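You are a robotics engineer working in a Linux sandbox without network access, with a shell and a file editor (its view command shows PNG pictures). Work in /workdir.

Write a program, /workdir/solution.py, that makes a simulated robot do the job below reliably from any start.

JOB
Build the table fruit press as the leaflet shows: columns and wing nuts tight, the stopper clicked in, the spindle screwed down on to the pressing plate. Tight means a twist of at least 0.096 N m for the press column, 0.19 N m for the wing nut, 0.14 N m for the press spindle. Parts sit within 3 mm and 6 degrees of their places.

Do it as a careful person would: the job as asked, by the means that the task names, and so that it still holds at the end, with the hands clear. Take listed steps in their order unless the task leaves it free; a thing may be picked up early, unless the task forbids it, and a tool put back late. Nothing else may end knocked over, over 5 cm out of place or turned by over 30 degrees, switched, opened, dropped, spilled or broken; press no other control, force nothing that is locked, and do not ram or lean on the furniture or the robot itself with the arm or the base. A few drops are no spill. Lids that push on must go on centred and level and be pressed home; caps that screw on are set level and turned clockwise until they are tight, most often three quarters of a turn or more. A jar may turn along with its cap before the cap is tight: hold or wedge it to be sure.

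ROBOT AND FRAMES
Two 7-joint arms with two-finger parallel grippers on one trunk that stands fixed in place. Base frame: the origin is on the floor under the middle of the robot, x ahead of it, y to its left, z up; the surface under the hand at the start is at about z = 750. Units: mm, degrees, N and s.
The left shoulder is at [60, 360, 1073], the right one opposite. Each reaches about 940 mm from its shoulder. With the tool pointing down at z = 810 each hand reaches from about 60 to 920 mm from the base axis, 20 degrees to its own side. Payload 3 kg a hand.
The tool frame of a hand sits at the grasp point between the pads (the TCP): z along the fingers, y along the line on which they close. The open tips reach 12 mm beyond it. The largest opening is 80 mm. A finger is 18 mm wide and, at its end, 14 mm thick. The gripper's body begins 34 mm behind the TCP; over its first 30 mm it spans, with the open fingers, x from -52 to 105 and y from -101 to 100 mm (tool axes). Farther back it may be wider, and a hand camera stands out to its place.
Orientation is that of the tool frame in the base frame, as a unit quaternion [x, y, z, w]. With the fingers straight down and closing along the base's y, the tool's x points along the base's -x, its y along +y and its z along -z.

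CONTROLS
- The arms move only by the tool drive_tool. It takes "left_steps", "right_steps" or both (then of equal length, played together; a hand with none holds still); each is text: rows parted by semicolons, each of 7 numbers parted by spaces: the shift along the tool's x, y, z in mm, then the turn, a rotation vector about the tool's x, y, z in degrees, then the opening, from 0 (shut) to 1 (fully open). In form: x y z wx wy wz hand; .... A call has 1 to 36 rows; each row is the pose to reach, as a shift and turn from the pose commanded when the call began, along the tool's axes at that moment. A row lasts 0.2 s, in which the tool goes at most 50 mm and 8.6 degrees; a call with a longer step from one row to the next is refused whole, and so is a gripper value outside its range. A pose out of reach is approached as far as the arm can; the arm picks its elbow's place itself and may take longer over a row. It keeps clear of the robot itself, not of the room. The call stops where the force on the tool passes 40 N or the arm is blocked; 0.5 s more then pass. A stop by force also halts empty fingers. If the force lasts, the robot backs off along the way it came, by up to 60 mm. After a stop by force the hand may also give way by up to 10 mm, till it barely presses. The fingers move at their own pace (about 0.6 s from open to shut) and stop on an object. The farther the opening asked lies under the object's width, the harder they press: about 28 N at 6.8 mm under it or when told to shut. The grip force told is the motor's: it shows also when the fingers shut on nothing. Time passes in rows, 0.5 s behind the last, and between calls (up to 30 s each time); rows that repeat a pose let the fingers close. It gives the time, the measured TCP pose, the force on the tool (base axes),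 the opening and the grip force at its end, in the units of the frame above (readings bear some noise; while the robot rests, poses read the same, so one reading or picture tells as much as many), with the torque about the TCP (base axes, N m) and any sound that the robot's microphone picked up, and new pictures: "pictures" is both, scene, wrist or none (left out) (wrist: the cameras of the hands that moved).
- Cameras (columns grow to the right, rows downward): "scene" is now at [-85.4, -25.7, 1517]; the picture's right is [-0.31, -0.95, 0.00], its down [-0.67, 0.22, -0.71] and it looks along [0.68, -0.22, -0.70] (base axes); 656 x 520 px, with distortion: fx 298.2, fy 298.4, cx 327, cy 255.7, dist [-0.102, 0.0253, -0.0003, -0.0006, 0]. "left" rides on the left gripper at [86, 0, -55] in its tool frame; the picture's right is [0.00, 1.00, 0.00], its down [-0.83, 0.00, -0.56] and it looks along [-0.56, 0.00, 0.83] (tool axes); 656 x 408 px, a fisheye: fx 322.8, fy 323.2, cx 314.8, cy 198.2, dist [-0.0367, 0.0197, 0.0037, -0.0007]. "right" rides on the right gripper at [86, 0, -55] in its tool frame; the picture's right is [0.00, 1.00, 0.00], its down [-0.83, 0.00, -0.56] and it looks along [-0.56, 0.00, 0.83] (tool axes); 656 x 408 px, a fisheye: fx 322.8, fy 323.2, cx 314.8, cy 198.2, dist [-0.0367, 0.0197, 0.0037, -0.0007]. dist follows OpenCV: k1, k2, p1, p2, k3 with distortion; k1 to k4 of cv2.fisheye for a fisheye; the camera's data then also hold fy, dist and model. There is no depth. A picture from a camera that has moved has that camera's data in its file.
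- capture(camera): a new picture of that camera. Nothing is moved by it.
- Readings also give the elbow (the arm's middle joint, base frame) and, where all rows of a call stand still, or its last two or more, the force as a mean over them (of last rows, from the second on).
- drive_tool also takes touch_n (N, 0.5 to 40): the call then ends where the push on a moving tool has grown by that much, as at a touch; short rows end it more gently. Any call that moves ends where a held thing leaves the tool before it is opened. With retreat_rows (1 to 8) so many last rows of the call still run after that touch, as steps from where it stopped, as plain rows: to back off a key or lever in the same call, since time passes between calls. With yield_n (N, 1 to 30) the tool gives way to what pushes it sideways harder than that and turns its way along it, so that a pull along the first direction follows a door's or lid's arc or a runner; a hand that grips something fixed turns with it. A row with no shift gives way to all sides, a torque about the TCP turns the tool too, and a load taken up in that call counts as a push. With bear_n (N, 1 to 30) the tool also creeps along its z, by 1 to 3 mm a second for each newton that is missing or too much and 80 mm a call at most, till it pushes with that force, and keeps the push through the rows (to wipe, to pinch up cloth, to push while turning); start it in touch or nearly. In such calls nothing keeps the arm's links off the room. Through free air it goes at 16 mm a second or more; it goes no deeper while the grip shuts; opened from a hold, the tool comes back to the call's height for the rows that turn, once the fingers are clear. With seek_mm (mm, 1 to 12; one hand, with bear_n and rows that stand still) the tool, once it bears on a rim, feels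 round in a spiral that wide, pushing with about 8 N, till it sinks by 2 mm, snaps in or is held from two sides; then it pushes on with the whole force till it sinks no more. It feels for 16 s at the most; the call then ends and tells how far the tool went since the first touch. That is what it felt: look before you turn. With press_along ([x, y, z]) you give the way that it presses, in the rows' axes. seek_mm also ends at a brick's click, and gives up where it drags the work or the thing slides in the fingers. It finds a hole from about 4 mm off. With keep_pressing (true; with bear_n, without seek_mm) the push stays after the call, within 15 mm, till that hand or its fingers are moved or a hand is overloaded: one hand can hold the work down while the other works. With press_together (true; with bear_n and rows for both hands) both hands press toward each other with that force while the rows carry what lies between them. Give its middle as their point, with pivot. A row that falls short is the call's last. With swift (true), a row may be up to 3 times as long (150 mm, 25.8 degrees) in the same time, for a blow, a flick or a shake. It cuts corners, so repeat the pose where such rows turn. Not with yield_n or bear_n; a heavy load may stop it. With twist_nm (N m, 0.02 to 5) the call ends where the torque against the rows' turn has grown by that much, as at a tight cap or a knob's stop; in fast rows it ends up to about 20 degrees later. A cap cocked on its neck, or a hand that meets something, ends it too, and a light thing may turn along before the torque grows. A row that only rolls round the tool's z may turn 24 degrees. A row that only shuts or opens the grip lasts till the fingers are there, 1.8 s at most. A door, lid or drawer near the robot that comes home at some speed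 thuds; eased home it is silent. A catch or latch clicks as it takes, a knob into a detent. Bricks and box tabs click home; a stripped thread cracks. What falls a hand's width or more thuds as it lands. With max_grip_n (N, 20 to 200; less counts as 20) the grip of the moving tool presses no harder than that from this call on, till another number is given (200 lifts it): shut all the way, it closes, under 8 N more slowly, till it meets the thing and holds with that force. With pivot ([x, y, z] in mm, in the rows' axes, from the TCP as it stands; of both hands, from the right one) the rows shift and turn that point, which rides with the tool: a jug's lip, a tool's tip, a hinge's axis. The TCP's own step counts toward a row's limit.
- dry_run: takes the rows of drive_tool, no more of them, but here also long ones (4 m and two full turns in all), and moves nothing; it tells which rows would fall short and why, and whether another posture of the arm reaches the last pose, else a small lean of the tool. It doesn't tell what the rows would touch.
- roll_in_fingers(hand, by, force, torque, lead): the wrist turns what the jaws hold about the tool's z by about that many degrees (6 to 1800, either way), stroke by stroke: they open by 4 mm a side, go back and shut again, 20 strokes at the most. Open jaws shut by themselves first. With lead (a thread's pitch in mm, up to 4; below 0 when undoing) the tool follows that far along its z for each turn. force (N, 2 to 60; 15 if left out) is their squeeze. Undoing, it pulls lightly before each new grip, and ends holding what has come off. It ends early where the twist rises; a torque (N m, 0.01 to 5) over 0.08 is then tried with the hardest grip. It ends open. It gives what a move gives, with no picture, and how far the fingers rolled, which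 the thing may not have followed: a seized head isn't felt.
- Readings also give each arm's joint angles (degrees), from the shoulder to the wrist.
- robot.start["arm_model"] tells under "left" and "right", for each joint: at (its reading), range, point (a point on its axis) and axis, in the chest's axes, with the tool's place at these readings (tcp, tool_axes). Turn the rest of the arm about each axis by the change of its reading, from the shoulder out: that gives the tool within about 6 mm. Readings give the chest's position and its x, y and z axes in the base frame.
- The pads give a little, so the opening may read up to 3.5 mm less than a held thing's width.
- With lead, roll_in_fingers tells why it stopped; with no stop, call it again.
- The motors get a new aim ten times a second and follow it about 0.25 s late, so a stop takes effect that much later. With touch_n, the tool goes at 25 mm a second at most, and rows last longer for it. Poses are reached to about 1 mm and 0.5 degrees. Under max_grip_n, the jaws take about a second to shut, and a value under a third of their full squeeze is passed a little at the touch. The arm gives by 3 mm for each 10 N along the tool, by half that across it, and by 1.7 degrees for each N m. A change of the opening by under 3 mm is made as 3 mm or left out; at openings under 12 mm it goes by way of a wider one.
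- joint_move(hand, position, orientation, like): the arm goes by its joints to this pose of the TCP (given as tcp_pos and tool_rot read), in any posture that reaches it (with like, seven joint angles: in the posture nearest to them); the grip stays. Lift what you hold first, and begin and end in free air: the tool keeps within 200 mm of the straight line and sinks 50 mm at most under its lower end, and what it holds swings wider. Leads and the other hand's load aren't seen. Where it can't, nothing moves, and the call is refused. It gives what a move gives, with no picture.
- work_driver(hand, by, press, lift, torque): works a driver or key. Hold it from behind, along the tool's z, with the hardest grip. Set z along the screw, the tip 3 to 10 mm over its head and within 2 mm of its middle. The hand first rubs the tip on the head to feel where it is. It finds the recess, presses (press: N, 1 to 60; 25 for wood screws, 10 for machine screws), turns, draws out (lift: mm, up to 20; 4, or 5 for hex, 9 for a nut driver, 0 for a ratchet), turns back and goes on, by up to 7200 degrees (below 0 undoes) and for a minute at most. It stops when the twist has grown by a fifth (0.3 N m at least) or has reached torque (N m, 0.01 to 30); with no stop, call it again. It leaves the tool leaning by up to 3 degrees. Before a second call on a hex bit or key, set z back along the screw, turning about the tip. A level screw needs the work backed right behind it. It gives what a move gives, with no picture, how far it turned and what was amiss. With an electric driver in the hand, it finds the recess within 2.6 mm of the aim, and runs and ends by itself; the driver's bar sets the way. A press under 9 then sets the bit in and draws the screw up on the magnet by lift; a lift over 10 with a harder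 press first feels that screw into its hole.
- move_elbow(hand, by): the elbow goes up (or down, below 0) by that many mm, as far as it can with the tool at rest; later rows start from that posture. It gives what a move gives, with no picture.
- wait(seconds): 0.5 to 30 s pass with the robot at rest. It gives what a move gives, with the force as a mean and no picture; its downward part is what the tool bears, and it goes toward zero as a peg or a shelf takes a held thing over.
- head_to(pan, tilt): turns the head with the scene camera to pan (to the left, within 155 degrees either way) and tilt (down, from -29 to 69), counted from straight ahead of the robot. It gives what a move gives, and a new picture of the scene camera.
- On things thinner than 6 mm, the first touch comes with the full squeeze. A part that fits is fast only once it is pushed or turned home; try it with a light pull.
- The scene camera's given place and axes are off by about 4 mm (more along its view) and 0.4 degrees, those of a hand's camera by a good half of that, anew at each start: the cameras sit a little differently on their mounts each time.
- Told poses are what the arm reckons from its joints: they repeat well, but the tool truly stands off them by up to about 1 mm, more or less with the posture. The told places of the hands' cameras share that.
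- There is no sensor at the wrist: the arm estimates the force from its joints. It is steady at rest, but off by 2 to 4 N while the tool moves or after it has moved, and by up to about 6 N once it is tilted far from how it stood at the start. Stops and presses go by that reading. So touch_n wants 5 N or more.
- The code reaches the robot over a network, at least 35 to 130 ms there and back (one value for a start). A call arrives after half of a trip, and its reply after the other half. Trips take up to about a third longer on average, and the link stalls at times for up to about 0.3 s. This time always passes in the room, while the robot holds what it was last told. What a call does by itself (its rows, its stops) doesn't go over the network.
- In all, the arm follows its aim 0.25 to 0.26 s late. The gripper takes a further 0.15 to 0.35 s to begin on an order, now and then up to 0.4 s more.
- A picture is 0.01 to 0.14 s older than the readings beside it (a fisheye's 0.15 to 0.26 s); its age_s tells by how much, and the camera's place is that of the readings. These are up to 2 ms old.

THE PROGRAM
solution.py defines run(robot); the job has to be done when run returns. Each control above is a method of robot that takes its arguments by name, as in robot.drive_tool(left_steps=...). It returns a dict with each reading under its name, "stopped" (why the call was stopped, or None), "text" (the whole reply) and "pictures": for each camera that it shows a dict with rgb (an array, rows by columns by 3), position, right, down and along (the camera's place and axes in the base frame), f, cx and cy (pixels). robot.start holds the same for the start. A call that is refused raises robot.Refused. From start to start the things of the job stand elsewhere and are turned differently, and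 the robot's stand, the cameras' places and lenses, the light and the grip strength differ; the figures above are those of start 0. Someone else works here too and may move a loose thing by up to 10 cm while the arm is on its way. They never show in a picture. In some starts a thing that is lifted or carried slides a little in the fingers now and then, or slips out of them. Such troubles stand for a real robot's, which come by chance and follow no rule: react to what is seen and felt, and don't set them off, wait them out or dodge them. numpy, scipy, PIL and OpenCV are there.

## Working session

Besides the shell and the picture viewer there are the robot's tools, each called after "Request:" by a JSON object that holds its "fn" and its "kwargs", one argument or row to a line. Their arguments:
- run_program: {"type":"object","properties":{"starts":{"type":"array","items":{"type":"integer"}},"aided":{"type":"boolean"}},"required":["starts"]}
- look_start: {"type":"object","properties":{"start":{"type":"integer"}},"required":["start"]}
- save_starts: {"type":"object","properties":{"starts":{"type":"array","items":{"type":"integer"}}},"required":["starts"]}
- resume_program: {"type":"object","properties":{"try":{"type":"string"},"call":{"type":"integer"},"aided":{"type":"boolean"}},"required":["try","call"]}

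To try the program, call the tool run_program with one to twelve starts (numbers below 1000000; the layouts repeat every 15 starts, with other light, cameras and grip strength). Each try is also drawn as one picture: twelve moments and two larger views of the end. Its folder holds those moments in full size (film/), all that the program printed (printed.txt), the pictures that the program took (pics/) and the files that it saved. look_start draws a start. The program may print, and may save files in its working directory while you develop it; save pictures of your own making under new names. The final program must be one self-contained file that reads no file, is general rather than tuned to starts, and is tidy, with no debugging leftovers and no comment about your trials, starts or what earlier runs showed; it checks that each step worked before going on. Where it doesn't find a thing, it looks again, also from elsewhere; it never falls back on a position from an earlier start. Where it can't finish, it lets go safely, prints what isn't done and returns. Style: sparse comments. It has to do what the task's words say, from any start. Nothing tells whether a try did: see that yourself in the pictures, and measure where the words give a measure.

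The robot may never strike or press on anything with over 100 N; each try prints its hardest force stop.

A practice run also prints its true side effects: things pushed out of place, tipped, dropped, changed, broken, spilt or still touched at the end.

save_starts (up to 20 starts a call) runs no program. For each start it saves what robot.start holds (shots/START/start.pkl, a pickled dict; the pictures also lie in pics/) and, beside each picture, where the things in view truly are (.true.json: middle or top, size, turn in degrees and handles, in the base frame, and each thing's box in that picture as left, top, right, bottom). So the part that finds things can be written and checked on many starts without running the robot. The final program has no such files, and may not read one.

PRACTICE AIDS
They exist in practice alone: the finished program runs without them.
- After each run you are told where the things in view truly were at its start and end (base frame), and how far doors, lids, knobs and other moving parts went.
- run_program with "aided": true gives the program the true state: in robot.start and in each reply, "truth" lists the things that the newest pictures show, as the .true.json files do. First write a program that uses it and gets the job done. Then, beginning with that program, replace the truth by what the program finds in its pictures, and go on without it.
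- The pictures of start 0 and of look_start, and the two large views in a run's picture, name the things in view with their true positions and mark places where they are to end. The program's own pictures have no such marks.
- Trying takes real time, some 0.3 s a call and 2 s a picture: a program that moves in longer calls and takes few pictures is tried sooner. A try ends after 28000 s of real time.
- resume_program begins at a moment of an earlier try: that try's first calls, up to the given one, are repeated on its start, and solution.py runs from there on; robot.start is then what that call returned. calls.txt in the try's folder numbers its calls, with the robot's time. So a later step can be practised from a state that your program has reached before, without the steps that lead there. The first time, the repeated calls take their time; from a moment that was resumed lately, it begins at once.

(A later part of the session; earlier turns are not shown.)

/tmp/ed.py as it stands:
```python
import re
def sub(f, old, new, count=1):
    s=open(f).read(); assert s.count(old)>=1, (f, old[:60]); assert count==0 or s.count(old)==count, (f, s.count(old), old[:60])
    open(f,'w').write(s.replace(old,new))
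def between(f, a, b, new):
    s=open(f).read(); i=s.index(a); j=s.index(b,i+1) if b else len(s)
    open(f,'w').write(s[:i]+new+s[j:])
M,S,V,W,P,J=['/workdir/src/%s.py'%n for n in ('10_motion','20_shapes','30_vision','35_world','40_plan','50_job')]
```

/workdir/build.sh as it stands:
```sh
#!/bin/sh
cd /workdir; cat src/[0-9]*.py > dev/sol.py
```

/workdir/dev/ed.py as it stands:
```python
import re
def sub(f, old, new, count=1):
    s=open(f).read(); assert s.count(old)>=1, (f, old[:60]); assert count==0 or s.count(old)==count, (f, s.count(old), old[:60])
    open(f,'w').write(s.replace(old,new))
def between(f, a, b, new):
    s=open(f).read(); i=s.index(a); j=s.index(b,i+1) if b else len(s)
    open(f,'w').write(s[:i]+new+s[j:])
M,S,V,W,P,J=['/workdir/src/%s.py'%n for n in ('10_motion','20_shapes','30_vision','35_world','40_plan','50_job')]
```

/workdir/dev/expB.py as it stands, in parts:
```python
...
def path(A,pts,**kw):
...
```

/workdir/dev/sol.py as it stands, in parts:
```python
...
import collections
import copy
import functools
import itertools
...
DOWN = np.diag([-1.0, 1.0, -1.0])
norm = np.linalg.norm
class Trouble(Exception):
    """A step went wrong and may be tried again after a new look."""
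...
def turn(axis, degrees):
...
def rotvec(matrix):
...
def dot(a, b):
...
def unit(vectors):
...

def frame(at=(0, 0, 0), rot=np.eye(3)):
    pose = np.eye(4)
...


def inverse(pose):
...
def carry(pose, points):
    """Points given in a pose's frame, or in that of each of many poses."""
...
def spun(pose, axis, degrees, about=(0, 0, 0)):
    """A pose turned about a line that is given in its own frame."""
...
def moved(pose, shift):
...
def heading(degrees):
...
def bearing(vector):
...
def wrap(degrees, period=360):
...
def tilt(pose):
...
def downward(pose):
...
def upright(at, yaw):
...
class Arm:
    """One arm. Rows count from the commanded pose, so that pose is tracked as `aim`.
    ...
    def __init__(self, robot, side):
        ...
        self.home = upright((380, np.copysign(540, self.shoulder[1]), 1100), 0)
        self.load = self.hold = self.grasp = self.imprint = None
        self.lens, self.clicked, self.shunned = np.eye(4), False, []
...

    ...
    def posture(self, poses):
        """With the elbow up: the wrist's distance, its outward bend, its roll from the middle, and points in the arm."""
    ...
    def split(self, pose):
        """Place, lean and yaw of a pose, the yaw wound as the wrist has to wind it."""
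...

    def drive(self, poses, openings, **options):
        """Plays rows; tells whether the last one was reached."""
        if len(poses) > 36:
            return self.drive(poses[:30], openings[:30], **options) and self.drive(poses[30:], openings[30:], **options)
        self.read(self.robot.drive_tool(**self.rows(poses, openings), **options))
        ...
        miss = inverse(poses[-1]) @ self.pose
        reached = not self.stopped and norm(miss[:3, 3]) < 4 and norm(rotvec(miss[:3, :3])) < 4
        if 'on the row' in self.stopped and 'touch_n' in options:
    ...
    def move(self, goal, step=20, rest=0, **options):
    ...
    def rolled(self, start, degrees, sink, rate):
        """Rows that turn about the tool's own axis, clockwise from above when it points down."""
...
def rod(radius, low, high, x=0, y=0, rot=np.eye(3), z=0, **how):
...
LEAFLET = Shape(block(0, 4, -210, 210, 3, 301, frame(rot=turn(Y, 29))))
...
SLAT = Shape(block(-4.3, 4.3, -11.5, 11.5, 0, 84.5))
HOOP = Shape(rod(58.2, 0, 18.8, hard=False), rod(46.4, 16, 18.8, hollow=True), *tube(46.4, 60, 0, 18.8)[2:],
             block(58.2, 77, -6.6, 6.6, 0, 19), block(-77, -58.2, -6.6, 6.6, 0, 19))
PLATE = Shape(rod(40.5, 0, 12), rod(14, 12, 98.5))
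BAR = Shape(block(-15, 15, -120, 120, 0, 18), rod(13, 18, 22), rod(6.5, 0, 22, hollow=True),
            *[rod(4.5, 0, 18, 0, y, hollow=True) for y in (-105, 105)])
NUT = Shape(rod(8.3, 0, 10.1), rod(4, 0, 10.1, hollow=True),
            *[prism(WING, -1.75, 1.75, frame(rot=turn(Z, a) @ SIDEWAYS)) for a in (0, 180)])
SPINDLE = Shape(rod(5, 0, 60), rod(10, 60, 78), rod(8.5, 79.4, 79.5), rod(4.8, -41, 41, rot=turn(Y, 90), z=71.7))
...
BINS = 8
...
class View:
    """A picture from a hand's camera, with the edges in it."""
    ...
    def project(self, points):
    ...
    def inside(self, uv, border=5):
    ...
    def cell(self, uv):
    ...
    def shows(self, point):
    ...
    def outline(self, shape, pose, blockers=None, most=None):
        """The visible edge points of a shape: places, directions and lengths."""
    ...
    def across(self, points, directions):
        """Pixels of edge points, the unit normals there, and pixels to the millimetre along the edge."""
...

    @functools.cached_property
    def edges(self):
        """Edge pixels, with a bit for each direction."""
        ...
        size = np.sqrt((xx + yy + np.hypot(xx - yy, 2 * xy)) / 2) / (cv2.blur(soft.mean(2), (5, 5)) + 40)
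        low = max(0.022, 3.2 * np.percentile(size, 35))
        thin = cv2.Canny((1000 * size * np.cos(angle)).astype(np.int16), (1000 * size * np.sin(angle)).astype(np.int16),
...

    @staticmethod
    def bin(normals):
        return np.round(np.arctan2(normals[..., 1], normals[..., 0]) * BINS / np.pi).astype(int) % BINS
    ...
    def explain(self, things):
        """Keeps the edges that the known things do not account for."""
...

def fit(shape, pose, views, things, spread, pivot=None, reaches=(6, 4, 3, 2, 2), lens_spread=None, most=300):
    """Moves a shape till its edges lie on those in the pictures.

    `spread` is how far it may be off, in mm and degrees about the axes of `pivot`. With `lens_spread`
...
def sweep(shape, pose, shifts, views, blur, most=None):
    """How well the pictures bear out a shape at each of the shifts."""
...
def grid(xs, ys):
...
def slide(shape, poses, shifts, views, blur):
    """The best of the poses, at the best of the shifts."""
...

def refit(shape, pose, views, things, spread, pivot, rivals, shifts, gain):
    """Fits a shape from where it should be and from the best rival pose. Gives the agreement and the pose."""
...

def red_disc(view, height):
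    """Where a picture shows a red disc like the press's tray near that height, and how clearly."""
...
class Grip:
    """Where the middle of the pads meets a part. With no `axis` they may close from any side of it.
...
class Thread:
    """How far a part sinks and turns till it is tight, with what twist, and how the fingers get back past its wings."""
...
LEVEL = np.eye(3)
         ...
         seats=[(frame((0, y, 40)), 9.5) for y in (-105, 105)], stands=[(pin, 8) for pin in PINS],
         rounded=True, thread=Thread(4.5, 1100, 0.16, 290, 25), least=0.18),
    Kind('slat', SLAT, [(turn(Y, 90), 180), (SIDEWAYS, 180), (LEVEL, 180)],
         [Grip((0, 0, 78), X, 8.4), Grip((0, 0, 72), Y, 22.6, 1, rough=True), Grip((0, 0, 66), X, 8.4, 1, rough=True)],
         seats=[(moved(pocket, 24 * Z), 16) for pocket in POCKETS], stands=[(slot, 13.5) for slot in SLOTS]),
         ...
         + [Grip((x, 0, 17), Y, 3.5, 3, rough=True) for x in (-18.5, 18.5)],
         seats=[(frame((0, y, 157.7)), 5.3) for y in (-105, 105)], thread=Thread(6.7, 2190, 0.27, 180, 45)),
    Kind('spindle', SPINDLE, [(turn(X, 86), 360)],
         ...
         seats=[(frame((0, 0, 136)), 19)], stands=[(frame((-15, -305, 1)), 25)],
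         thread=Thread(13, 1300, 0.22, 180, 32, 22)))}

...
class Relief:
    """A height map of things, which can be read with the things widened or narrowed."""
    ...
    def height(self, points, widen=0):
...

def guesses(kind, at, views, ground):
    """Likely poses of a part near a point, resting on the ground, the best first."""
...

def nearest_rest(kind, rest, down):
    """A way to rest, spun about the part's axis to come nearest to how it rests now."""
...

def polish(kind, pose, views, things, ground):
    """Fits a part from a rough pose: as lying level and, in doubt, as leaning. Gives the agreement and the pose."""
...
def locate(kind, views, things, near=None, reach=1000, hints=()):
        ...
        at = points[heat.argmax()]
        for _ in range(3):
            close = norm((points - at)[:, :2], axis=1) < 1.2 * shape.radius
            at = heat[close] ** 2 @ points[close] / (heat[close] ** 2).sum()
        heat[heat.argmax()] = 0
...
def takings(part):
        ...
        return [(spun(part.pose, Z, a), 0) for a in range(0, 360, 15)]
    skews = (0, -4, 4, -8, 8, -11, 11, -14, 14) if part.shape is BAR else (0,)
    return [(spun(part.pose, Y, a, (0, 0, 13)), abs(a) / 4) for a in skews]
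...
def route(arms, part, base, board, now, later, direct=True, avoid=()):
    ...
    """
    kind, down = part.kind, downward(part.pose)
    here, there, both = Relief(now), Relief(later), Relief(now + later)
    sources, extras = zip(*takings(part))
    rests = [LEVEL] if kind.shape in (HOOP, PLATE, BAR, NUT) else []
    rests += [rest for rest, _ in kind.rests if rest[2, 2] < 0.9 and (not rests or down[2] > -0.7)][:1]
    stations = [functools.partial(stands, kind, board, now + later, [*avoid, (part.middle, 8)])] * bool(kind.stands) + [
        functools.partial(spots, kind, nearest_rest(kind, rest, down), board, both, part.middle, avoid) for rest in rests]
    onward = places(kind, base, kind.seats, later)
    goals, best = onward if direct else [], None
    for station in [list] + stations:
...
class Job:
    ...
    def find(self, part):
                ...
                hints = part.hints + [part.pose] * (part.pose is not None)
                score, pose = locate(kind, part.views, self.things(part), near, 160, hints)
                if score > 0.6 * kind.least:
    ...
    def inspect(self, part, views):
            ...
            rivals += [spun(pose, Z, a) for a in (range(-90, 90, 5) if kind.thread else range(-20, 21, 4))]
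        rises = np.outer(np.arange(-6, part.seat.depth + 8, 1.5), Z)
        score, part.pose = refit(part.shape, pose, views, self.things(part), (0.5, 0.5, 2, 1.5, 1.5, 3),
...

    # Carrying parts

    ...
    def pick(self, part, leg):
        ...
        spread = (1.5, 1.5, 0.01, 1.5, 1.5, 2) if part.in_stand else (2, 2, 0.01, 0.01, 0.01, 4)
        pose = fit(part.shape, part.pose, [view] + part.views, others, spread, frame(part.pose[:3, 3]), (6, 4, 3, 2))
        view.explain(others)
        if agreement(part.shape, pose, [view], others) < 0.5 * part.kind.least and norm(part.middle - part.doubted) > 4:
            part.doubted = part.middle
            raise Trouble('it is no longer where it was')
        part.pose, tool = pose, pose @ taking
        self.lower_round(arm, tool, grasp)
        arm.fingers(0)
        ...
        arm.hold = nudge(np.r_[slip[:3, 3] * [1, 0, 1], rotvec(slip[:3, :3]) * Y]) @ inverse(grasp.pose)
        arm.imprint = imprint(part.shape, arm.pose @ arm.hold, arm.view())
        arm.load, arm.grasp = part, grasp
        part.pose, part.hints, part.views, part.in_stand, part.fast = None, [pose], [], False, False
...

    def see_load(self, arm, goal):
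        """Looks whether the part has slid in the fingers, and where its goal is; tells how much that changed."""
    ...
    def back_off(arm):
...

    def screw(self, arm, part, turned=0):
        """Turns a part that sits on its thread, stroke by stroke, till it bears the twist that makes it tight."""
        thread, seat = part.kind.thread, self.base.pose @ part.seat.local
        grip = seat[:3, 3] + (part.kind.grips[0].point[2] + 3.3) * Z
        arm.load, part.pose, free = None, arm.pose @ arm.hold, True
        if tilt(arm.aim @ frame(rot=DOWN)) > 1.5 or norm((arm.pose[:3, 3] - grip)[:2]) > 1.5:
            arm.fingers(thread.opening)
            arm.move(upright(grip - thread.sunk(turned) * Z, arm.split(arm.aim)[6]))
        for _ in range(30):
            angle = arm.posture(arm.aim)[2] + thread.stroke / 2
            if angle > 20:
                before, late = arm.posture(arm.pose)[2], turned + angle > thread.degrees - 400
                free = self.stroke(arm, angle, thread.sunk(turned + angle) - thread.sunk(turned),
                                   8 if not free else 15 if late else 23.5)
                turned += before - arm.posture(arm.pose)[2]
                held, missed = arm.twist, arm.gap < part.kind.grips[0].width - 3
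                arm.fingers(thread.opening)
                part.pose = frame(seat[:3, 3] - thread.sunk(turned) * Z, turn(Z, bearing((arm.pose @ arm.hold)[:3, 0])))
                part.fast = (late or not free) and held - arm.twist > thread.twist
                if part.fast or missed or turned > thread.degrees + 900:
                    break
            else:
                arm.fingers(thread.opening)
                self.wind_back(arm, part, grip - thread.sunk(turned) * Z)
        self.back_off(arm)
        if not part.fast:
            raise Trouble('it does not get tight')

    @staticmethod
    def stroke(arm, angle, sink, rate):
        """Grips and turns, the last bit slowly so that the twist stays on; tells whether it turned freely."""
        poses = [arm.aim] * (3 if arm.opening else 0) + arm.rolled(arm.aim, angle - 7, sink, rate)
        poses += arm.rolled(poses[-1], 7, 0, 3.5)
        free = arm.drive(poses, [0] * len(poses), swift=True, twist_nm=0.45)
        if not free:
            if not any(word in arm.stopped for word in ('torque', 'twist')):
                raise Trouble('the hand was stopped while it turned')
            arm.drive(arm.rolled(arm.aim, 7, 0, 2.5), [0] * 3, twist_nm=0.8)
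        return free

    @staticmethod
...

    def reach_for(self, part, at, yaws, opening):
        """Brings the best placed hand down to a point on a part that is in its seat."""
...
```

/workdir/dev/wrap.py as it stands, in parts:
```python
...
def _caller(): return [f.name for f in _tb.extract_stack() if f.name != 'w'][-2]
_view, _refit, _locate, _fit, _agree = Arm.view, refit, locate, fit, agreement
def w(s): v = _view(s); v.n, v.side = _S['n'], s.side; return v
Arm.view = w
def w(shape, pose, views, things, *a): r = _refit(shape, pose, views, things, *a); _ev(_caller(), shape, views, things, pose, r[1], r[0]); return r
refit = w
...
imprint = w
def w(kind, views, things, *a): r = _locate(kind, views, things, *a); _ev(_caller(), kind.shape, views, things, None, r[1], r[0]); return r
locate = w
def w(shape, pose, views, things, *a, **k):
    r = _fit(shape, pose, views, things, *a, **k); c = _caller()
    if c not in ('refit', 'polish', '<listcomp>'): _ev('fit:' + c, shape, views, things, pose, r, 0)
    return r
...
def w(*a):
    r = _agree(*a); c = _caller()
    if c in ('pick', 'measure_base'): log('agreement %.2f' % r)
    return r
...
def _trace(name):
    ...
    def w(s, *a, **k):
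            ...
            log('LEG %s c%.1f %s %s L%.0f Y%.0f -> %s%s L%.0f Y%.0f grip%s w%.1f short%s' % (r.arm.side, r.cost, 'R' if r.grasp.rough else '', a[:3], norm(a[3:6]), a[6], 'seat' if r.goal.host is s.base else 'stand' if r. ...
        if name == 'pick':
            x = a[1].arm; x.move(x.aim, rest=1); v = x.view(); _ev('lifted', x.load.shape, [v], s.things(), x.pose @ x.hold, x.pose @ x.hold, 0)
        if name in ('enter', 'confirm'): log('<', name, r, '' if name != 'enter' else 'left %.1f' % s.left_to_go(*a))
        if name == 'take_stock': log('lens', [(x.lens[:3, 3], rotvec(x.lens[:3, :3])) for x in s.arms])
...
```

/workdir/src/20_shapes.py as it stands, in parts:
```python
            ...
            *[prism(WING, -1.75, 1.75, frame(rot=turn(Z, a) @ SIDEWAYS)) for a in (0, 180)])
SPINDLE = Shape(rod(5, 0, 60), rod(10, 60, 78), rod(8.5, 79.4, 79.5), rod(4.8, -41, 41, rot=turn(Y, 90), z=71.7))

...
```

View /tmp/ev.png

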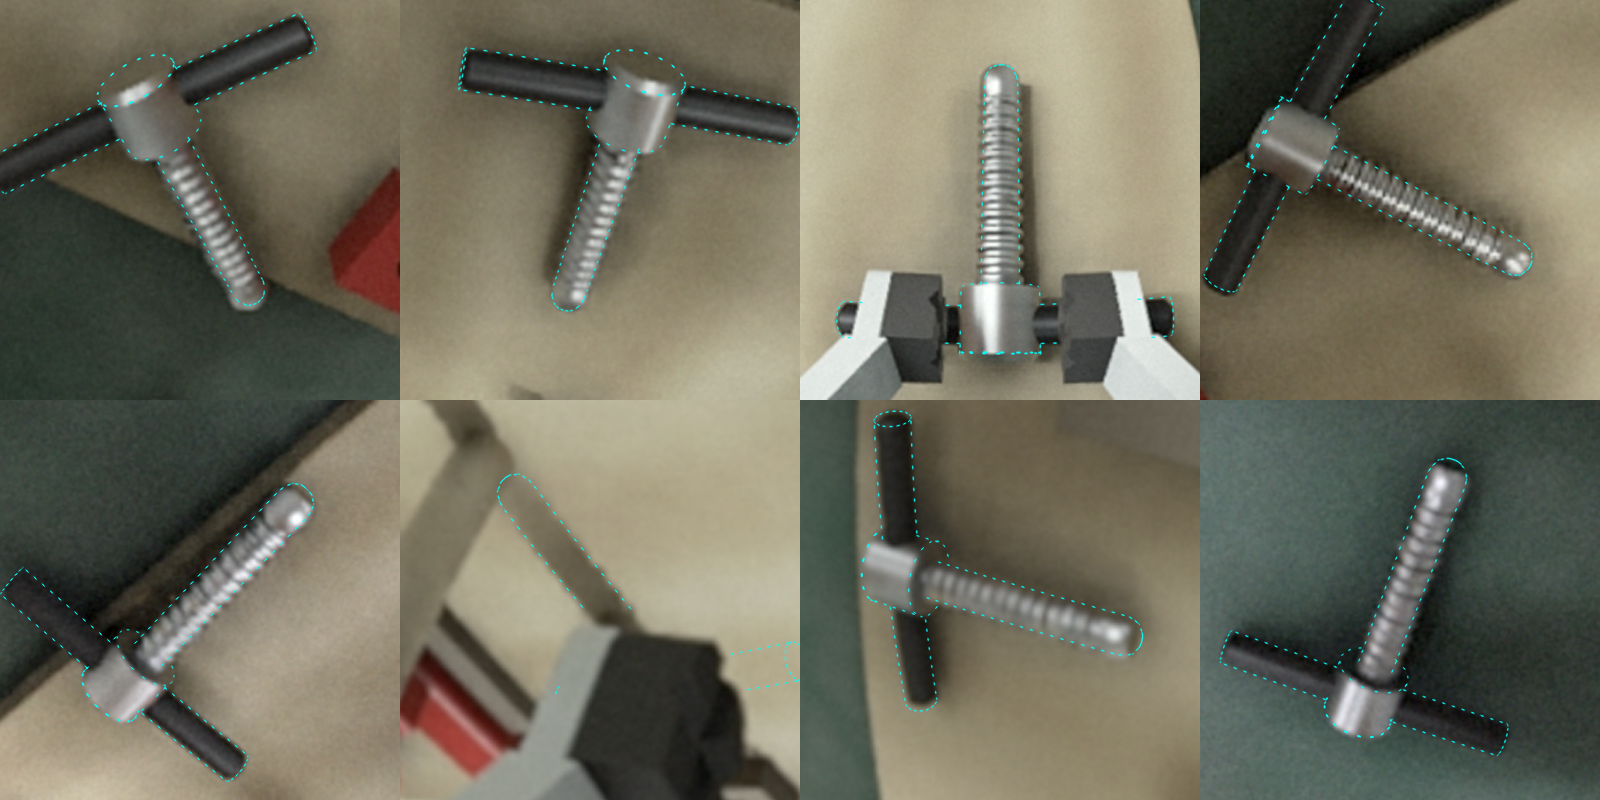

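```bash
cd /workdir && python3 - <<'E'
import sys; sys.path.insert(0,'dev')
from ed import *
sub(S,"SPINDLE = Shape(rod(5, 0, 60), rod(10, 60, 78), rod(8.5, 79.4, 79.5), rod(4.8, -41, 41, rot=turn(Y, 90), z=71.7))",
"""SPINDLE = Shape(lathe((0, -1), (2, -0.6), (3.7, 0.6), (4.6, 2.4), (4.85, 4), (4.85, 62.6)), rod(2.5, -1, 2, seen=False),
                rod(5.2, 2, 62.6, seen=False), rod(9.8, 62.6, 79), rod(4.85, -41.5, 41.5, rot=turn(Y, 90), z=71.7))""")
# vision
between(V,'''    @functools.cached_property
    def edges(self):''','''        low = max(0.022''','''    def gradients(self):
        soft = cv2.GaussianBlur(self.rgb.astype(np.float32), (0, 0), 0.8)
        level = cv2.blur(soft.mean(2), (5, 5))[..., None] + 40
        return [cv2.Sobel(soft, cv2.CV_32F, *order, scale=0.125) / level for order in ((1, 0), (0, 1))]

    def steepness(self):
        """For each direction, how clear an edge of it each pixel is, from 0 to 1."""
        gx, gy = self.gradients()
        levels = np.array([norm(gx * x + gy * y, axis=2) for x, y, _ in (heading(180 * k / BINS).tolist() for k in range(BINS))])
        levels = np.clip((levels - 0.6 * np.roll(levels, BINS // 2, 0)) / 0.032 - 0.2, 0, 1)
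        return np.array([cv2.GaussianBlur(cv2.dilate(level, np.ones((2, 2), np.uint8)), (0, 0), 0.6) for level in levels])

    @functools.cached_property
    def edges(self):
        """Edge pixels, with a bit for each direction."""
        gx, gy = self.gradients()
        xx, yy, xy = dot(gx, gx), dot(gy, gy), dot(gx, gy)
        angle = 0.5 * np.arctan2(2 * xy, xx - yy)
        size = np.sqrt((xx + yy + np.hypot(xx - yy, 2 * xy)) / 2)
''')
sub(V,'''

def fit(shape''','''
    def still_shows(self, thing, others):
        """Whether most of a thing's visible edges have an unexplained edge within two millimetres."""
        self.explain(others)
        blockers = self.blockers(others, thing.middle, thing.shape.radius)
        points, directions, lengths = self.outline(thing.shape, thing.pose, blockers, 300)
        uv, normals, scale = self.across(points, directions)
        gaps = self.gaps[(self.bin(normals), *self.cell(uv))] / 8 * norm(points - self.eye, axis=1) / self.focal[0]
        return ((gaps < 2) - 0.45) @ (lengths * scale * ~self.hidden[self.cell(uv)]) > -10


def fit(shape''')
between(V,'def refit(','def red_disc(','''def slid(shape, pose, pads, view, price):
    """Where a held part is now. It counts as slid down, or as swung, only if that explains the view better by a price."""
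    steepness, side = view.steepness(), unit(np.cross(pads[:3, 1], Z))
    down, steps = np.cross(pads[:3, 1], side), grid(np.arange(-1.5, 1.6, 0.5), np.arange(-1.5, 13.1, 0.5))
    sinks = steps[:, 1] * (steps[:, 1] > 2)
    blockers, found = view.blockers([], carry(pose, shape.middle), shape.radius + 15), []
    for angle in np.arange(-30, 31, 1.5):
        swung = spun(pads, Y, angle) @ inverse(pads) @ pose
        points, directions, lengths = view.outline(shape, swung, blockers, 400)
        uv, normals, scale = view.across(points, directions)
        telling = np.hypot(*[dot(view.project(points + way) - uv, normals) for way in (side, down)])
        weights = lengths * scale * np.minimum(telling / 1.2, 1) ** 2
        uv = view.project(points + (steps @ np.array([side, down, Z]))[:, None])
        scores = ((steepness[(view.bin(normals), *view.cell(uv))] - 0.3) * view.inside(uv)) @ weights / (weights.sum() + 30)
        scores -= price * (2 if abs(angle) > 2 else sinks > 0)
        found.append((scores.max(), moved(swung if abs(angle) > 2 else pose, sinks[scores.argmax()] * down)))
    return best_of(found)[1]


''')
sub(M,'''def frame(at=''','''def best_of(scored):
    return max(scored, key=lambda one: one[0])


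def frame(at=''')
sub(M,"import copy\n","")
sub(M,"self.load = self.hold = self.grasp = self.imprint = None","self.load = self.hold = self.first_hold = self.grasp = None")
sub(M,"def drive(self, poses, openings, **options):","def drive(self, poses, openings, slack=4, **options):")
sub(M,"            return self.drive(poses[:30], openings[:30], **options) and self.drive(poses[30:], openings[30:], **options)",
"            return all(self.drive(poses[rows], openings[rows], slack, **options) for rows in (np.s_[:30], np.s_[30:]))")
sub(M,"norm(miss[:3, 3]) < 4 and norm(rotvec(miss[:3, :3])) < 4","max(norm(miss[:3, 3]), norm(rotvec(miss[:3, :3]))) < slack")
# world
between(W,'def guesses(','def nearest_rest(','''def attitudes(kind, at, ground, odd):
    """How a part may be turned that rests near a point; if `odd`, when it leans on something."""
    if odd:
        return [turn(Z, yaw) @ turn(X, lean) @ turn(Z, roll) for yaw in range(0, 360, 15) for lean in range(18, 163, 18)
                for roll in range(0, 1 if kind.rounded else 180, 45)]
    radius, leans = kind.shape.radius, [LEVEL]
    around = np.array([heading(a) for a in range(0, 360, 30)])
    slope = np.clip(ground.height(at + 0.8 * radius * around), at[2] - 14, at[2] + 14) @ around
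    if norm(slope) > 8:
        leans += [turn(unit(np.cross(slope, Z)), share * np.degrees(12 / radius)) for share in (0.4, 0.8, 1.2)]
    return [lean @ turn(Z, yaw) @ rest for rest, period in kind.rests for lean in leans for yaw in range(0, max(period, 1), 12)]


def guesses(shape, at, rots, views, ground, fine=False):
    """For each attitude, the likeliest pose near a point with the shape on the ground; the best first."""
    step = (1.2 + shape.radius / 17) / (2 if fine else 1)
    shifts, found = grid(*[step * (np.arange(-4, 5) if fine else np.arange(-7, 8))] * 2), []
    for rot in rots:
        pose = frame(at - rot @ shape.middle, rot)
        points = carry(pose, shape.points[::len(shape.points) // 80 + 1])
        rise = ground.rise(points + shifts[:, None], -3)
        scores = sweep(shape, moved(pose, np.median(rise) * Z), shifts + np.outer(rise - np.median(rise), Z), views, 0.7 * step)
        best = scores.argmax()
        found.append((scores[best], moved(pose, shifts[best] + rise[best] * Z)))
    return sorted(found, key=lambda guess: -guess[0])


''')
between(W,'def polish(',None,'''def settle(kind, pose, views, things, spread):
    """Fits a part from a rough pose. Gives the agreement and the pose."""
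    shape = kind.shape
    pivot = frame(carry(pose, shape.middle), turn(Z, bearing(pose[:3, 2])))
    pose = fit(shape, pose, views, things, spread, pivot, (7, 5, 4, 3))
    if not kind.rounded and tilt(pose) < 30:
        pose = slide(shape, [spun(pose, Z, a) for a in range(0, 180, 5)], np.zeros((1, 3)), views, 1.2)
    pose = fit(shape, pose, views, things, spread, pivot, (4, 3, 2, 2))
    taken = any(norm(carry(pose, shape.middle) - thing.middle) < 9 for thing in things if thing.shape is shape)
    return 0 if taken else agreement(shape, pose, views, things), pose


def polish(kind, pose, views, things, ground):
    """Fits a part as lying level and, in doubt, as leaning."""
    shape = kind.shape
    best = settle(kind, rested(kind, pose, ground), views, things, (4, 4, 0.01, 4 if shape is SPINDLE else 0.01, 0.01, 10))
    if best[0] < kind.least + 0.05 or np.ptp(ground.height(carry(best[1], shape.points))) > 1:
        rots = [turn(heading(a), lean) @ pose[:3, :3] for lean in range(0, 33, 8) for a in np.linspace(0, 360, lean + 1)[1:]]
        for start in (pose, guesses(shape, carry(pose, shape.middle), rots, views, ground, True)[0][1]):
            score, found = settle(kind, start, views, things, (4, 4, 3, 8, 8, 10))
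            best = best_of([best, (score - 0.04, found)])
    rise = ground.rise(carry(best[1], shape.points), -2)
    return best[0], moved(best[1], rise * Z) if abs(rise) < 2.5 else best[1]


def locate(kind, views, things, near=None, reach=1000, hints=(), odd=False):
    """How well the views show a part that is not among the things, and in which pose."""
    for view in views:
        view.explain(things)
    shape, best = kind.shape, (0, None)
    ground = Relief([thing for thing in things if not isinstance(thing, Part)])
    for hint in hints:
        sunk = ground.rise(carry(hint, shape.points), -2) > 3
        best = best_of([best, settle(kind, hint, views, things, (1.5, 1.5, 1, 2, 2, 4)) if sunk
                        else polish(kind, hint, views, things, ground)])
    points = grid(np.arange(380, 1150, 5), np.arange(-890, 690, 5))
    points[:, 2] = ground.height(points, 6)
    points = points[(points[:, 2] > 0) & (Relief([t for t in things if t.shape is LEAFLET]).height(points) == 0)]
    if near is not None:
        points = points[norm((points - near)[:, :2], axis=1) < reach]
    heat = oddness(views, things, points + 8 * Z)
    for peak in range(14):
        if not len(heat) or heat.max() < 0.004 or best[0] > kind.least + 0.09:
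            break
        at = points[heat.argmax()]
        for _ in range(3):
            close = norm((points - at)[:, :2], axis=1) < 1.2 * shape.radius
            at = heat[close] ** 2 @ points[close] / (heat[close] ** 2).sum()
        heat[heat.argmax()] = 0
        heat[norm((points - at)[:, :2], axis=1) < 8 + 0.6 * shape.radius] = 0
        at[2] = ground.height(at)
        sharp = sorted((view for view in views if view.shows(at + 8 * Z)), key=lambda view: norm(view.eye - at))[:4]
        for leaning in {False, odd and peak < 3}:
            for score, pose in guesses(shape, at, attitudes(kind, at, ground, leaning), sharp, ground)[:3]:
                if score > 0.5 * kind.least and best[0] < kind.least + 0.15:
                    best = best_of([best, polish(kind, pose, sharp, things, ground)])
    return best
''')
sub(W,"for leaning in {False, odd and peak < 3}:","for propped in {False, odd and peak < 3}:")
sub(W,"attitudes(kind, at, ground, leaning)","attitudes(kind, at, ground, propped)")
sub(W,'''[Grip((0, 0, 78), X, 8.4), Grip((0, 0, 72), Y, 22.6, 1, rough=True), Grip((0, 0, 66), X, 8.4, 1, rough=True)],''',
'''[Grip((0, 0, 78), X, 8.4)] + [Grip((0, 0, z), axis, width, (92 - z) / 20, rough=True)
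                                       for z in (76, 66, 44) for axis, width in ((X, 8.4), (Y, 22.6))],''')
sub(W,"Thread(4.5, 1100, 0.16, 290, 25)","Thread(4.5, 1100, 0.12, 280, 25)")
sub(W,"Thread(6.7, 2190, 0.27, 180, 45)","Thread(6.7, 2190, 0.25, 180, 45)")
sub(W,"Thread(13, 1300, 0.22, 180, 32, 22)","Thread(13, 1300, 0.2, 180, 32, 22)")
# plan
sub(P,'''    skews = (0, -4''','''    if part.shape is SLAT:
        flipped = spun(part.pose, X if abs(part.pose[2, 0]) > 0.7 else Y, 180, SLAT.middle)
        return [(pose, 0) for pose in (part.pose, flipped) if pose[2, 2] > -0.25]
    skews = (0, -4''')
sub(P,'''    kind, down = part.kind, downward(part.pose)
    here, there, both = Relief(now), Relief(later), Relief(now + later)
    sources, extras = zip(*takings(part))
    rests = [LEVEL] if kind.shape in (HOOP, PLATE, BAR, NUT) else []
    rests += [rest for rest, _ in kind.rests if rest[2, 2] < 0.9 and (not rests or down[2] > -0.7)][:1]
''','''    sources, extras = zip(*takings(part))
    kind, down = part.kind, downward(sources[0])
    here, there, both = Relief(now), Relief(later), Relief(now + later)
    rests = [LEVEL] if kind.shape in (HOOP, PLATE, BAR, NUT) else []
    lying = [nearest_rest(kind, rest, down) for rest, _ in kind.rests if rest[2, 2] < 0.9 and (not rests or down[2] > -0.7)]
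    rests += sorted(lying, key=lambda rot: rot[2] @ down)[:1]
''')
# job
sub(J,"locate(kind, part.views, self.things(part), near, 160, hints)","locate(kind, part.views, self.things(part), near, 160, hints, count > 2)")
between(J,"        rises = np.outer(","    # Carrying parts",'''        rises, others = np.outer(np.arange(-6, part.seat.depth + 8, 1.5), Z), self.things(part)
        for view in views:
            view.explain(others)
        fits = [fit(part.shape, start, views, others, (0.5, 0.5, 2, 1.5, 1.5, 3), frame(pose[:3, 3]), (5, 3, 2, 2))
                for start in (pose, slide(part.shape, rivals, rises, views, 0.8))]
        score, found = best_of((agreement(part.shape, one, views, others) - price, one) for one, price in zip(fits, (0, 0.06)))
        part.pose = found if score > 0.5 * kind.least else pose
        return score > 0.5 * kind.least

''')
between(J,"        pose = fit(part.shape, part.pose, [view] + part.views","        self.lower_round(arm, tool, grasp)",'''        pose = fit(part.shape, part.pose, [view] + part.views, others, spread, frame(part.pose[:3, 3]), (6, 4, 3, 2))
        if not view.still_shows(Thing(part.shape, pose), others) and norm(part.middle - part.doubted) > 4:
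            part.doubted = part.middle
            raise Trouble('it is no longer where it was')
        part.pose, tool = pose, pose @ taking
''')
sub(J,'''        arm.imprint = imprint(part.shape, arm.pose @ arm.hold, arm.view())
        arm.load, arm.grasp = part, grasp''','''        arm.load, arm.grasp, arm.first_hold = part, grasp, arm.hold''')
between(J,"    def see_load(","    @staticmethod\n    def above",'''    def see_load(self, arm, goal, price):
        """Looks whether the part has slid in the fingers, and where its goal is; tells how much that changed."""
        view, host, shape = arm.view(), goal.host, arm.load.shape
        before = (host.pose @ goal.local - arm.pose @ arm.hold)[:3, 3]
        pose = slid(shape, arm.pose @ arm.first_hold, arm.pose @ frame(3 * Z), view, price)
        arm.hold = inverse(arm.pose) @ pose
        if goal.depth:
            host.pose = fit(host.shape, host.pose, [view], self.things(host) + [Thing(shape, pose)],
                            (1.5, 1.5, 0.01, 0.01, 0.01, 0.7), host.pose, (6, 4, 3, 2), most=600)
        return norm((host.pose @ goal.local - pose)[:3, 3] - before)

''')
sub(J,'''        for _ in range(3):
            for _ in range(3):
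                change = self.see_load(arm, goal)''','''        for price in (0.09, 0.04, 0.02):
            for _ in range(3):
                change = self.see_load(arm, goal, price)''')
between(J,"    def screw(self","    def reach_for(",'''    def screw(self, arm, part, turned=0):
        """Turns a part that sits on its thread, stroke by stroke, till it bears the twist that makes it tight."""
        thread, seat = part.kind.thread, self.base.pose @ part.seat.local
        grip = seat[:3, 3] + (part.kind.grips[0].point[2] + 3.3) * Z
        arm.load, part.pose, firm = None, arm.pose @ arm.hold, 0
        if tilt(arm.aim @ frame(rot=DOWN)) > 1.5 or norm((arm.pose[:3, 3] - grip)[:2]) > 1.5:
            arm.fingers(thread.opening)
            arm.move(upright(grip - thread.sunk(turned) * Z, arm.split(arm.aim)[6]))
        for _ in range(45):
            before = arm.posture(arm.aim)[2]
            room = before + thread.stroke / 2
            if room < 25:
                self.wind_back(arm, part, grip - thread.sunk(turned) * Z)
                continue
            late = firm or turned + room > thread.degrees - 330
            angle = 10 if firm else room - 7 * late
            tested = self.stroke(arm, angle, thread.sunk(turned + angle) - thread.sunk(turned), late)
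            turned += before - arm.posture(arm.aim)[2]
            held, missed = arm.twist, arm.gap < part.kind.grips[0].width - 3
            arm.fingers(thread.opening)
            part.pose = frame(seat[:3, 3] - thread.sunk(turned) * Z, turn(Z, bearing((arm.pose @ arm.hold)[:3, 0])))
            twist = (held - arm.twist) * tested
            firm = firm + 1 + (twist > 0.36) if twist > thread.twist else 0
            part.fast = firm > 1
            if part.fast or missed or turned > thread.degrees + 1100:
                break
        self.back_off(arm)
        if not part.fast:
            raise Trouble('it does not get tight')

    @staticmethod
    def stroke(arm, angle, sink, late):
        """Grips and turns. Late in the thread, or after a stop, a slow bit follows that leaves the twist on."""
        poses = [arm.aim] * (3 if arm.opening else 0) + arm.rolled(arm.aim, angle, sink, 15 if late else 23.5)
        free = arm.drive(poses, [0] * len(poses), 8, swift=True, twist_nm=0.45)
        if not free and not any(word in arm.stopped for word in ('torque', 'twist')):
            raise Trouble('the hand was stopped while it turned')
        if late or not free:
            arm.drive(arm.rolled(arm.aim, 7, 0, 2.5), [0] * 3, 8, twist_nm=0.8)
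        return bool(late or not free)

    @staticmethod
    def wind_back(arm, part, grip):
        thread = part.kind.thread
        if not arm.opening:
            arm.fingers(thread.opening)
        back = thread.stroke / 2 - arm.posture(arm.aim)[2] if part.kind.rounded else thread.stroke
        poses = arm.rolled(arm.aim, -back, 0, 23.5)
        end = upright(grip, arm.split(poses[-1])[6])
        poses = [moved(pose, thread.lift * Z) for pose in [arm.aim] * 2 + poses + [end]] if thread.lift else poses[:-1]
        if not arm.drive(poses + [end], [thread.opening] * (len(poses) + 1), swift=True):
            raise Trouble('the hand was stopped while it went back')

''')
# wrapper
f='/workdir/dev/wrap.py'
sub(f,"_view, _refit, _locate, _fit, _agree = Arm.view, refit, locate, fit, agreement","_view, _slid, _locate, _fit, _agree, _still, _insp = Arm.view, slid, locate, fit, agreement, View.still_shows, Job.inspect")
between(f,"def w(shape, pose, views, things, *a): r = _refit","def w(kind, views",'''def w(shape, pose, pads, view, price): r = _slid(shape, pose, pads, view, price); _ev('see_load', shape, [view], [], pose, r, price); return r
slid = w
def w(s, t, o): r = _still(s, t, o); log('still', r); return r
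View.still_shows = w
def w(s, part, views):
    p0 = part.pose; _S['ag'] = []; r = _insp(s, part, views); _ev('inspect', part.shape, views, s.things(part), p0, part.pose, max(_S['ag'])); return r
Job.inspect = w
''')
sub(f,"('refit', 'polish', '<listcomp>')","('inspect', 'settle', '<listcomp>')")
sub(f,"    if c in ('pick', 'measure_base'): log('agreement %.2f' % r)","    if c == 'measure_base': log('agreement %.2f' % r)\n    _S.setdefault('ag', []).append(r)")
sub(f,"""        if name == 'pick':
            x = a[1].arm; x.move(x.aim, rest=1); v = x.view(); _ev('lifted', x.load.shape, [v], s.things(), x.pose @ x.hold, x.pose @ x.hold, 0)
""","")
E
sh build.sh; cat dev/mock.py; cat dev/t22.py
```

```text
"""Kinematic stand-in for the robot with perfect sight: checks logic, row limits and collisions."""
from dl import *
import pickle, traceback, random
class Refused(Exception): pass
def depth(points,thing):
    p=carry(inverse(thing.pose),points); s=thing.shape
    p=p[((p>s.points.min(0)-1)&(p<s.points.max(0)+1)).all(1)]
    if not len(p): return -9
    return -((s.planes[...,:3]@p.T+s.planes[...,3:]).max(1)).min()
def grounded(p,g):
    r=rested(p.kind,p.pose,g)
    if norm(rotvec(r[:3,:3]@p.pose[:3,:3].T))<6 and abs(r[2,3]-p.pose[2,3])<3: return r
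    rise=g.rise(carry(p.pose,p.shape.points),-2); return moved(p.pose,rise*Z) if abs(rise)<2.5 else p.pose
class Mock:
    Refused=Refused
    def __init__(s,k,world=None,verbose=True,drops=0):
        s.start=pickle.load(open('/workdir/shots/%d/start.pkl'%k,'rb')); s.t=0; s.n=0; s.v=verbose; s.pics=0; s.drops=drops
        w=world or pickle.load(open('/workdir/dev/world%d.pkl'%k,'rb'))
        s.T=[Thing(sh,p) for sh,(n,p) in zip((BASE,BOARD,LABEL,TABLE,LEAFLET),w)]+[Part(KINDS[n],p) for n,p in w[5:]]
        for p in s.T[5:]: p.turned=0; p.pose=grounded(p,Relief(s.T[:5]))
        s.A={d:dict(pose=frame(s.start[d+'_tcp_pos'],Rotation.from_quat(s.start[d+'_tool_rot']).as_matrix()),gap=79.9,held=None) for d in('left','right')}
        s.model={d:Arm(s,d) for d in s.A}; s.hits={}
    def reply(s,stopped=None,**kw):
        r=dict(stopped=stopped,text='',time=s.t,**kw); s.n+=1
        for d,a in s.A.items():
            r[d+'_tcp_pos']=a['pose'][:3,3]; r[d+'_tool_rot']=Rotation.from_matrix(a['pose'][:3,:3]).as_quat(); r[d+'_finger_gap']=a['gap']; r[d+'_joint angles']=[0]*7
            h=a['held']; r[d+'_ft_force']=[0,0,0]; r[d+'_ft_torque']=[0,0,.5 if h and h.kind.thread and h.turned>h.kind.thread.degrees else 0]
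        return r
    def capture(s,camera):
        p=dict(s.start['pictures'][camera]); c=s.A[camera]['pose']@LENS; s.pics+=1
        p.update(position=c[:3,3],right=c[:3,0],down=c[:3,1],along=c[:3,2]); return dict(pictures={camera:p})
    def dry_run(s,**kw): return dict(text='every row is in reach')
    def joint_move(s,hand,position,**kw):
        s.t+=5; s.A[hand]['pose']=upright(position,0); print('   (joint move)'); return s.reply()
    def hole(s,p,pose):
        for host,hs in ((s.T[0],p.kind.seats),(s.T[1],p.kind.stands)):
            for l,d in hs:
                g=host.pose@l
                if norm((g-pose)[:2,3])<2 and tilt(pose)<8 and (pose-g)[2,3]<d+1: return g,host
        return None,None
    def drive_tool(s,swift=False,touch_n=None,bear_n=None,twist_nm=None,**kw):
        d='left' if 'left_steps' in kw else 'right'; a=s.A[d]; rows=[np.array(r.split(),float) for r in kw[d+'_steps'].split(';')]
        assert 1<=len(rows)<=36
        s.t+=.6; p0=a['pose']; prev=np.zeros(7); stop=None; heard=None
        for r in rows:
            dr=rotvec(turn(prev[3:6],1).T@turn(r[3:6],1)); lim=25.8 if swift else 24 if norm(dr[:2])<1e-3 else 8.6
            if norm(r[:3]-prev[:3])>(150 if swift else 50) or norm(dr)>lim: raise Refused('row too long %s %s'%(r-prev,dr))
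            prev=r
        if bear_n: s.t+=2; return s.reply(heard='snap' if bear_n>20 else None)
        for r in rows:
            s.t+=.2; goal=p0@nudge(r[:6]); start=a['pose']; rel=inverse(start)@goal; ch=np.r_[rel[:3,3],rotvec(rel[:3,:3])]
            o=r[6]*80; h=a['held']
            if h and o>a['gap']+1:
                g,host=s.hole(h,h.pose)
                if g is None:
                    rest=max((nearest_rest(h.kind,rs,downward(h.pose)) for rs,_ in h.kind.rests),key=lambda m:-m[2]@downward(h.pose))
                    rot=turn(between(h.pose[:3,:3]@-rest[2],-Z),1)@h.pose[:3,:3]; h.pose=frame(h.middle-rot@h.shape.middle,rot)
                    h.pose=moved(h.pose,Relief(s.T[:5]).rise(carry(h.pose,h.shape.points))*Z)
                elif not h.kind.thread or host is s.T[1]: h.pose=at_height(h.pose,g[2,3])
                a['held']=h=None
            if o==0 and not h and a['gap']>1:
                line=carry(start,np.outer(np.arange(-40,40,.5),Y)[:,None]+np.array([[x,0,z] for x in np.linspace(-8,8,9) for z in np.linspace(-5,11,9)]))
                line=line[abs(np.arange(-40,40,.5))<a['gap']/2]
                for p in s.T[5:]:
                    if norm(p.middle-start[:3,3])<p.shape.radius+20:
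                        ins=[i for i,l in enumerate(line) if depth(l,p)>0]
                        if ins: a['held']=h=p; a['hold']=inverse(start)@p.pose; a['gap']=(ins[-1]-ins[0]+1)*.5-.5
            if not h: a['gap']=o
            n=int(max(1,norm(ch[:3])/(.3 if touch_n else 12),norm(ch[3:])/6))
            for i in range(1,n+1):
                pose=start@nudge(ch*i/n)
                g,host=s.hole(h,h.pose) if h else (None,None)
                if h and h.kind.thread and host is s.T[0] and twist_nm:
                    th=h.kind.thread
                    if h.turned>th.degrees: stop='the torque grew'; break
                    h.turned+=ch[5]/n; h.pose=at_height(pose@a['hold'],g[2,3]-th.travel*h.turned/th.degrees)
                elif h:
                    new=pose@a['hold']
                    if touch_n and (new[2,3]<g[2,3] if g is not None else max(depth(carry(new,h.shape.points),t) for t in (s.T[1],s.T[3]))>.3): stop='touch on the row'; break
                    h.pose=new
                elif touch_n and max(depth(carry(pose,tips(a['gap'])),t) for t in s.T)>.3: stop='touch on the row'; break
                a['pose']=pose
                if touch_n and i<n: continue
                far,bend,roll,_=s.model[d].posture(pose)
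                if far>722 or bend>47 or abs(roll)>164: s.hit('reach',(int(far),int(bend),int(roll)),1)
                pts=carry(pose,np.r_[tips(a['gap']),BODY])
                for t in s.T:
                    if t is h or norm(t.middle-pose[:3,3])>t.shape.radius+220: continue
                    nm=t.kind.name if isinstance(t,Part) else 'fixed%d'%s.T.index(t)
                    s.hit('hand',nm,depth(pts,t))
                    if h and g is None: s.hit(h.kind.name,nm,depth(carry(h.pose,h.shape.points),t)-.5)
            if stop: break
            if h and swift and not twist_nm and s.drops and random.random()<s.drops:
                rot=turn(Z,random.uniform(0,360))@random.choice(h.kind.rests)[0]; h.pose=frame(h.middle-rot@h.shape.middle,rot)
                h.pose=moved(h.pose,Relief([t for t in s.T if t is not h]).rise(carry(h.pose,h.shape.points))*Z); a['held']=None; a['gap']=0
                print('   (dropped at',h.middle,')'); stop='the held thing left the tool'; break
        return s.reply(stop)
    def hit(s,a,b,dp):
        if dp>.4 and s.hits.get((a,b),-9)<s.n-3: s.hits[a,b]=s.n; print('   HIT',a,b,'%.1f'%dp,'call',s.n,[f.name for f in traceback.extract_stack() if f.filename.endswith('sol.py')][-4:])
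def patch(m):
    def true(shape,pose):
        p=min((t for t in m.T if t.shape is shape),key=lambda t:norm(t.middle-carry(pose,shape.middle))).pose.copy()
        if shape in (STOPPER,COLUMN,PLATE): p=spun(p,Z,bearing((inverse(p)@pose)[:3,0]))
        elif shape in (SLAT,HOOP,BAR,NUT,SPINDLE) and (inverse(p)@pose)[0,0]<0: p=spun(p,Z,180)
        return p
    def locate_(kind,views,things,near=None,reach=1000,hints=()):
        c=[t for t in m.T[5:] if t.kind is kind and all(norm(t.middle-o.middle)>9 for o in things if o.shape is t.shape) and (near is None or norm(t.middle-near)<reach)]
        return (.5,min(c,key=lambda t:0 if near is None else norm(t.middle-near)).pose.copy()) if c else (0,None)
    sol.fit=lambda shape,pose,*a,**k:true(shape,pose); sol.refit=lambda shape,pose,*a,**k:(.5,true(shape,pose))
    sol.slide=lambda shape,poses,*a:true(shape,poses[0]); sol.agreement=lambda *a:.5; sol.find_fingers=lambda v:0
    sol.imprint=lambda shape,*a:shape; sol.locate=locate_; sol.View.explain=lambda *a:0
_plan=Job.plan
def plan(s,part,**kw):
    t=time.time(); leg=_plan(s,part,**kw); m=vars(s.robot).get('r',s.robot)
    if leg and m.v:
        a,b=[leg.arm.split(p@leg.grasp.pose) for p in (leg.source,leg.goal.host.pose@leg.goal.local)]
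        print('%4d %-7s %s c%.1f %s %s lean%2.0f yaw%4.0f -> %s%s lean%2.0f yaw%4.0f grip%s o%d %.1fs'%(m.t,part.kind.name,leg.arm.side[0],leg.cost,'R' if leg.grasp.rough else ' ',a[:3].astype(int),norm(a[3:6]),a[6],'seat' if leg.goal.host is s.base else 'stand' if leg.goal.depth else 'spot',b[:3].astype(int),norm(b[3:6]),b[6],leg.grasp.pose[:3,3].round(),leg.grasp.opening-leg.grasp.width,time.time()-t))
    elif not leg: qprint('NO LEG',part.kind.name,str(part.middle))
    return leg
Job.plan=plan
def setup(k,**kw):
    m=Mock(k,**kw); patch(m); j=Job(m); j.take_stock(); return m,j
_pr=print; _last=[None]
def qprint(*a):
    if a not in _last[-2:]: _pr(*a)
    _last.append(a)
sol.print=qprint
if __name__=='__main__':
    for k in map(int,sys.argv[1:]):
        m=Mock(k); patch(m); t=time.time(); print('== layout',k); sol.run(m); print('sim',int(m.t),'calls',m.n,'pics',m.pics,'cpu',int(time.time()-t),'MB',__import__('resource').getrusage(0).ru_maxrss//1024)
"""replays take_stock with the pictures of a run: python3 t22.py RUN K"""
from mock import *
import ev, resource, os
if os.environ.get("V"): import verb
class Replay(Mock):
    def __init__(s,run,k):
        Mock.__init__(s,k,world=pickle.load(open('/workdir/dev/world1.pkl','rb'))); s.files=list(ev.pics(run).values()); s.T=s.T[:5]; s.hit=lambda *a:0
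    def capture(s,camera):
        f=s.files.pop(0); assert camera in f,(camera,f); return dict(pictures={camera:camlib.load(f)})
if __name__=='__main__':
    run=sys.argv[1]; k=int(run.split('start')[1])%15
    print('base',rss()); m=Replay(run,k); j=Job(m)
    _loc=sol.locate
    def loc(kind,*a):
        t=time.time(); r=_loc(kind,*a); print(kind.name,'%.2f'%r[0],None if r[1] is None else (r[1][:3,3],round(tilt(r[1]))),'%.1fs'%(time.time()-t),rss()); return r
    sol.locate=loc
    Job.find=lambda s,p:print("   -> find")
    t=time.time(); j.take_stock(); print('cpu',time.time()-t,rss())
    if len(sys.argv)>2:
        pickle.dump([(None,t.pose) for t in (j.base,j.board,j.fixed[3],j.fixed[4],j.leaflet)]+[(p.kind.name,p.pose) for p in j.parts if p.pose is not None],open('world%d.pkl'%k,'wb'))
```

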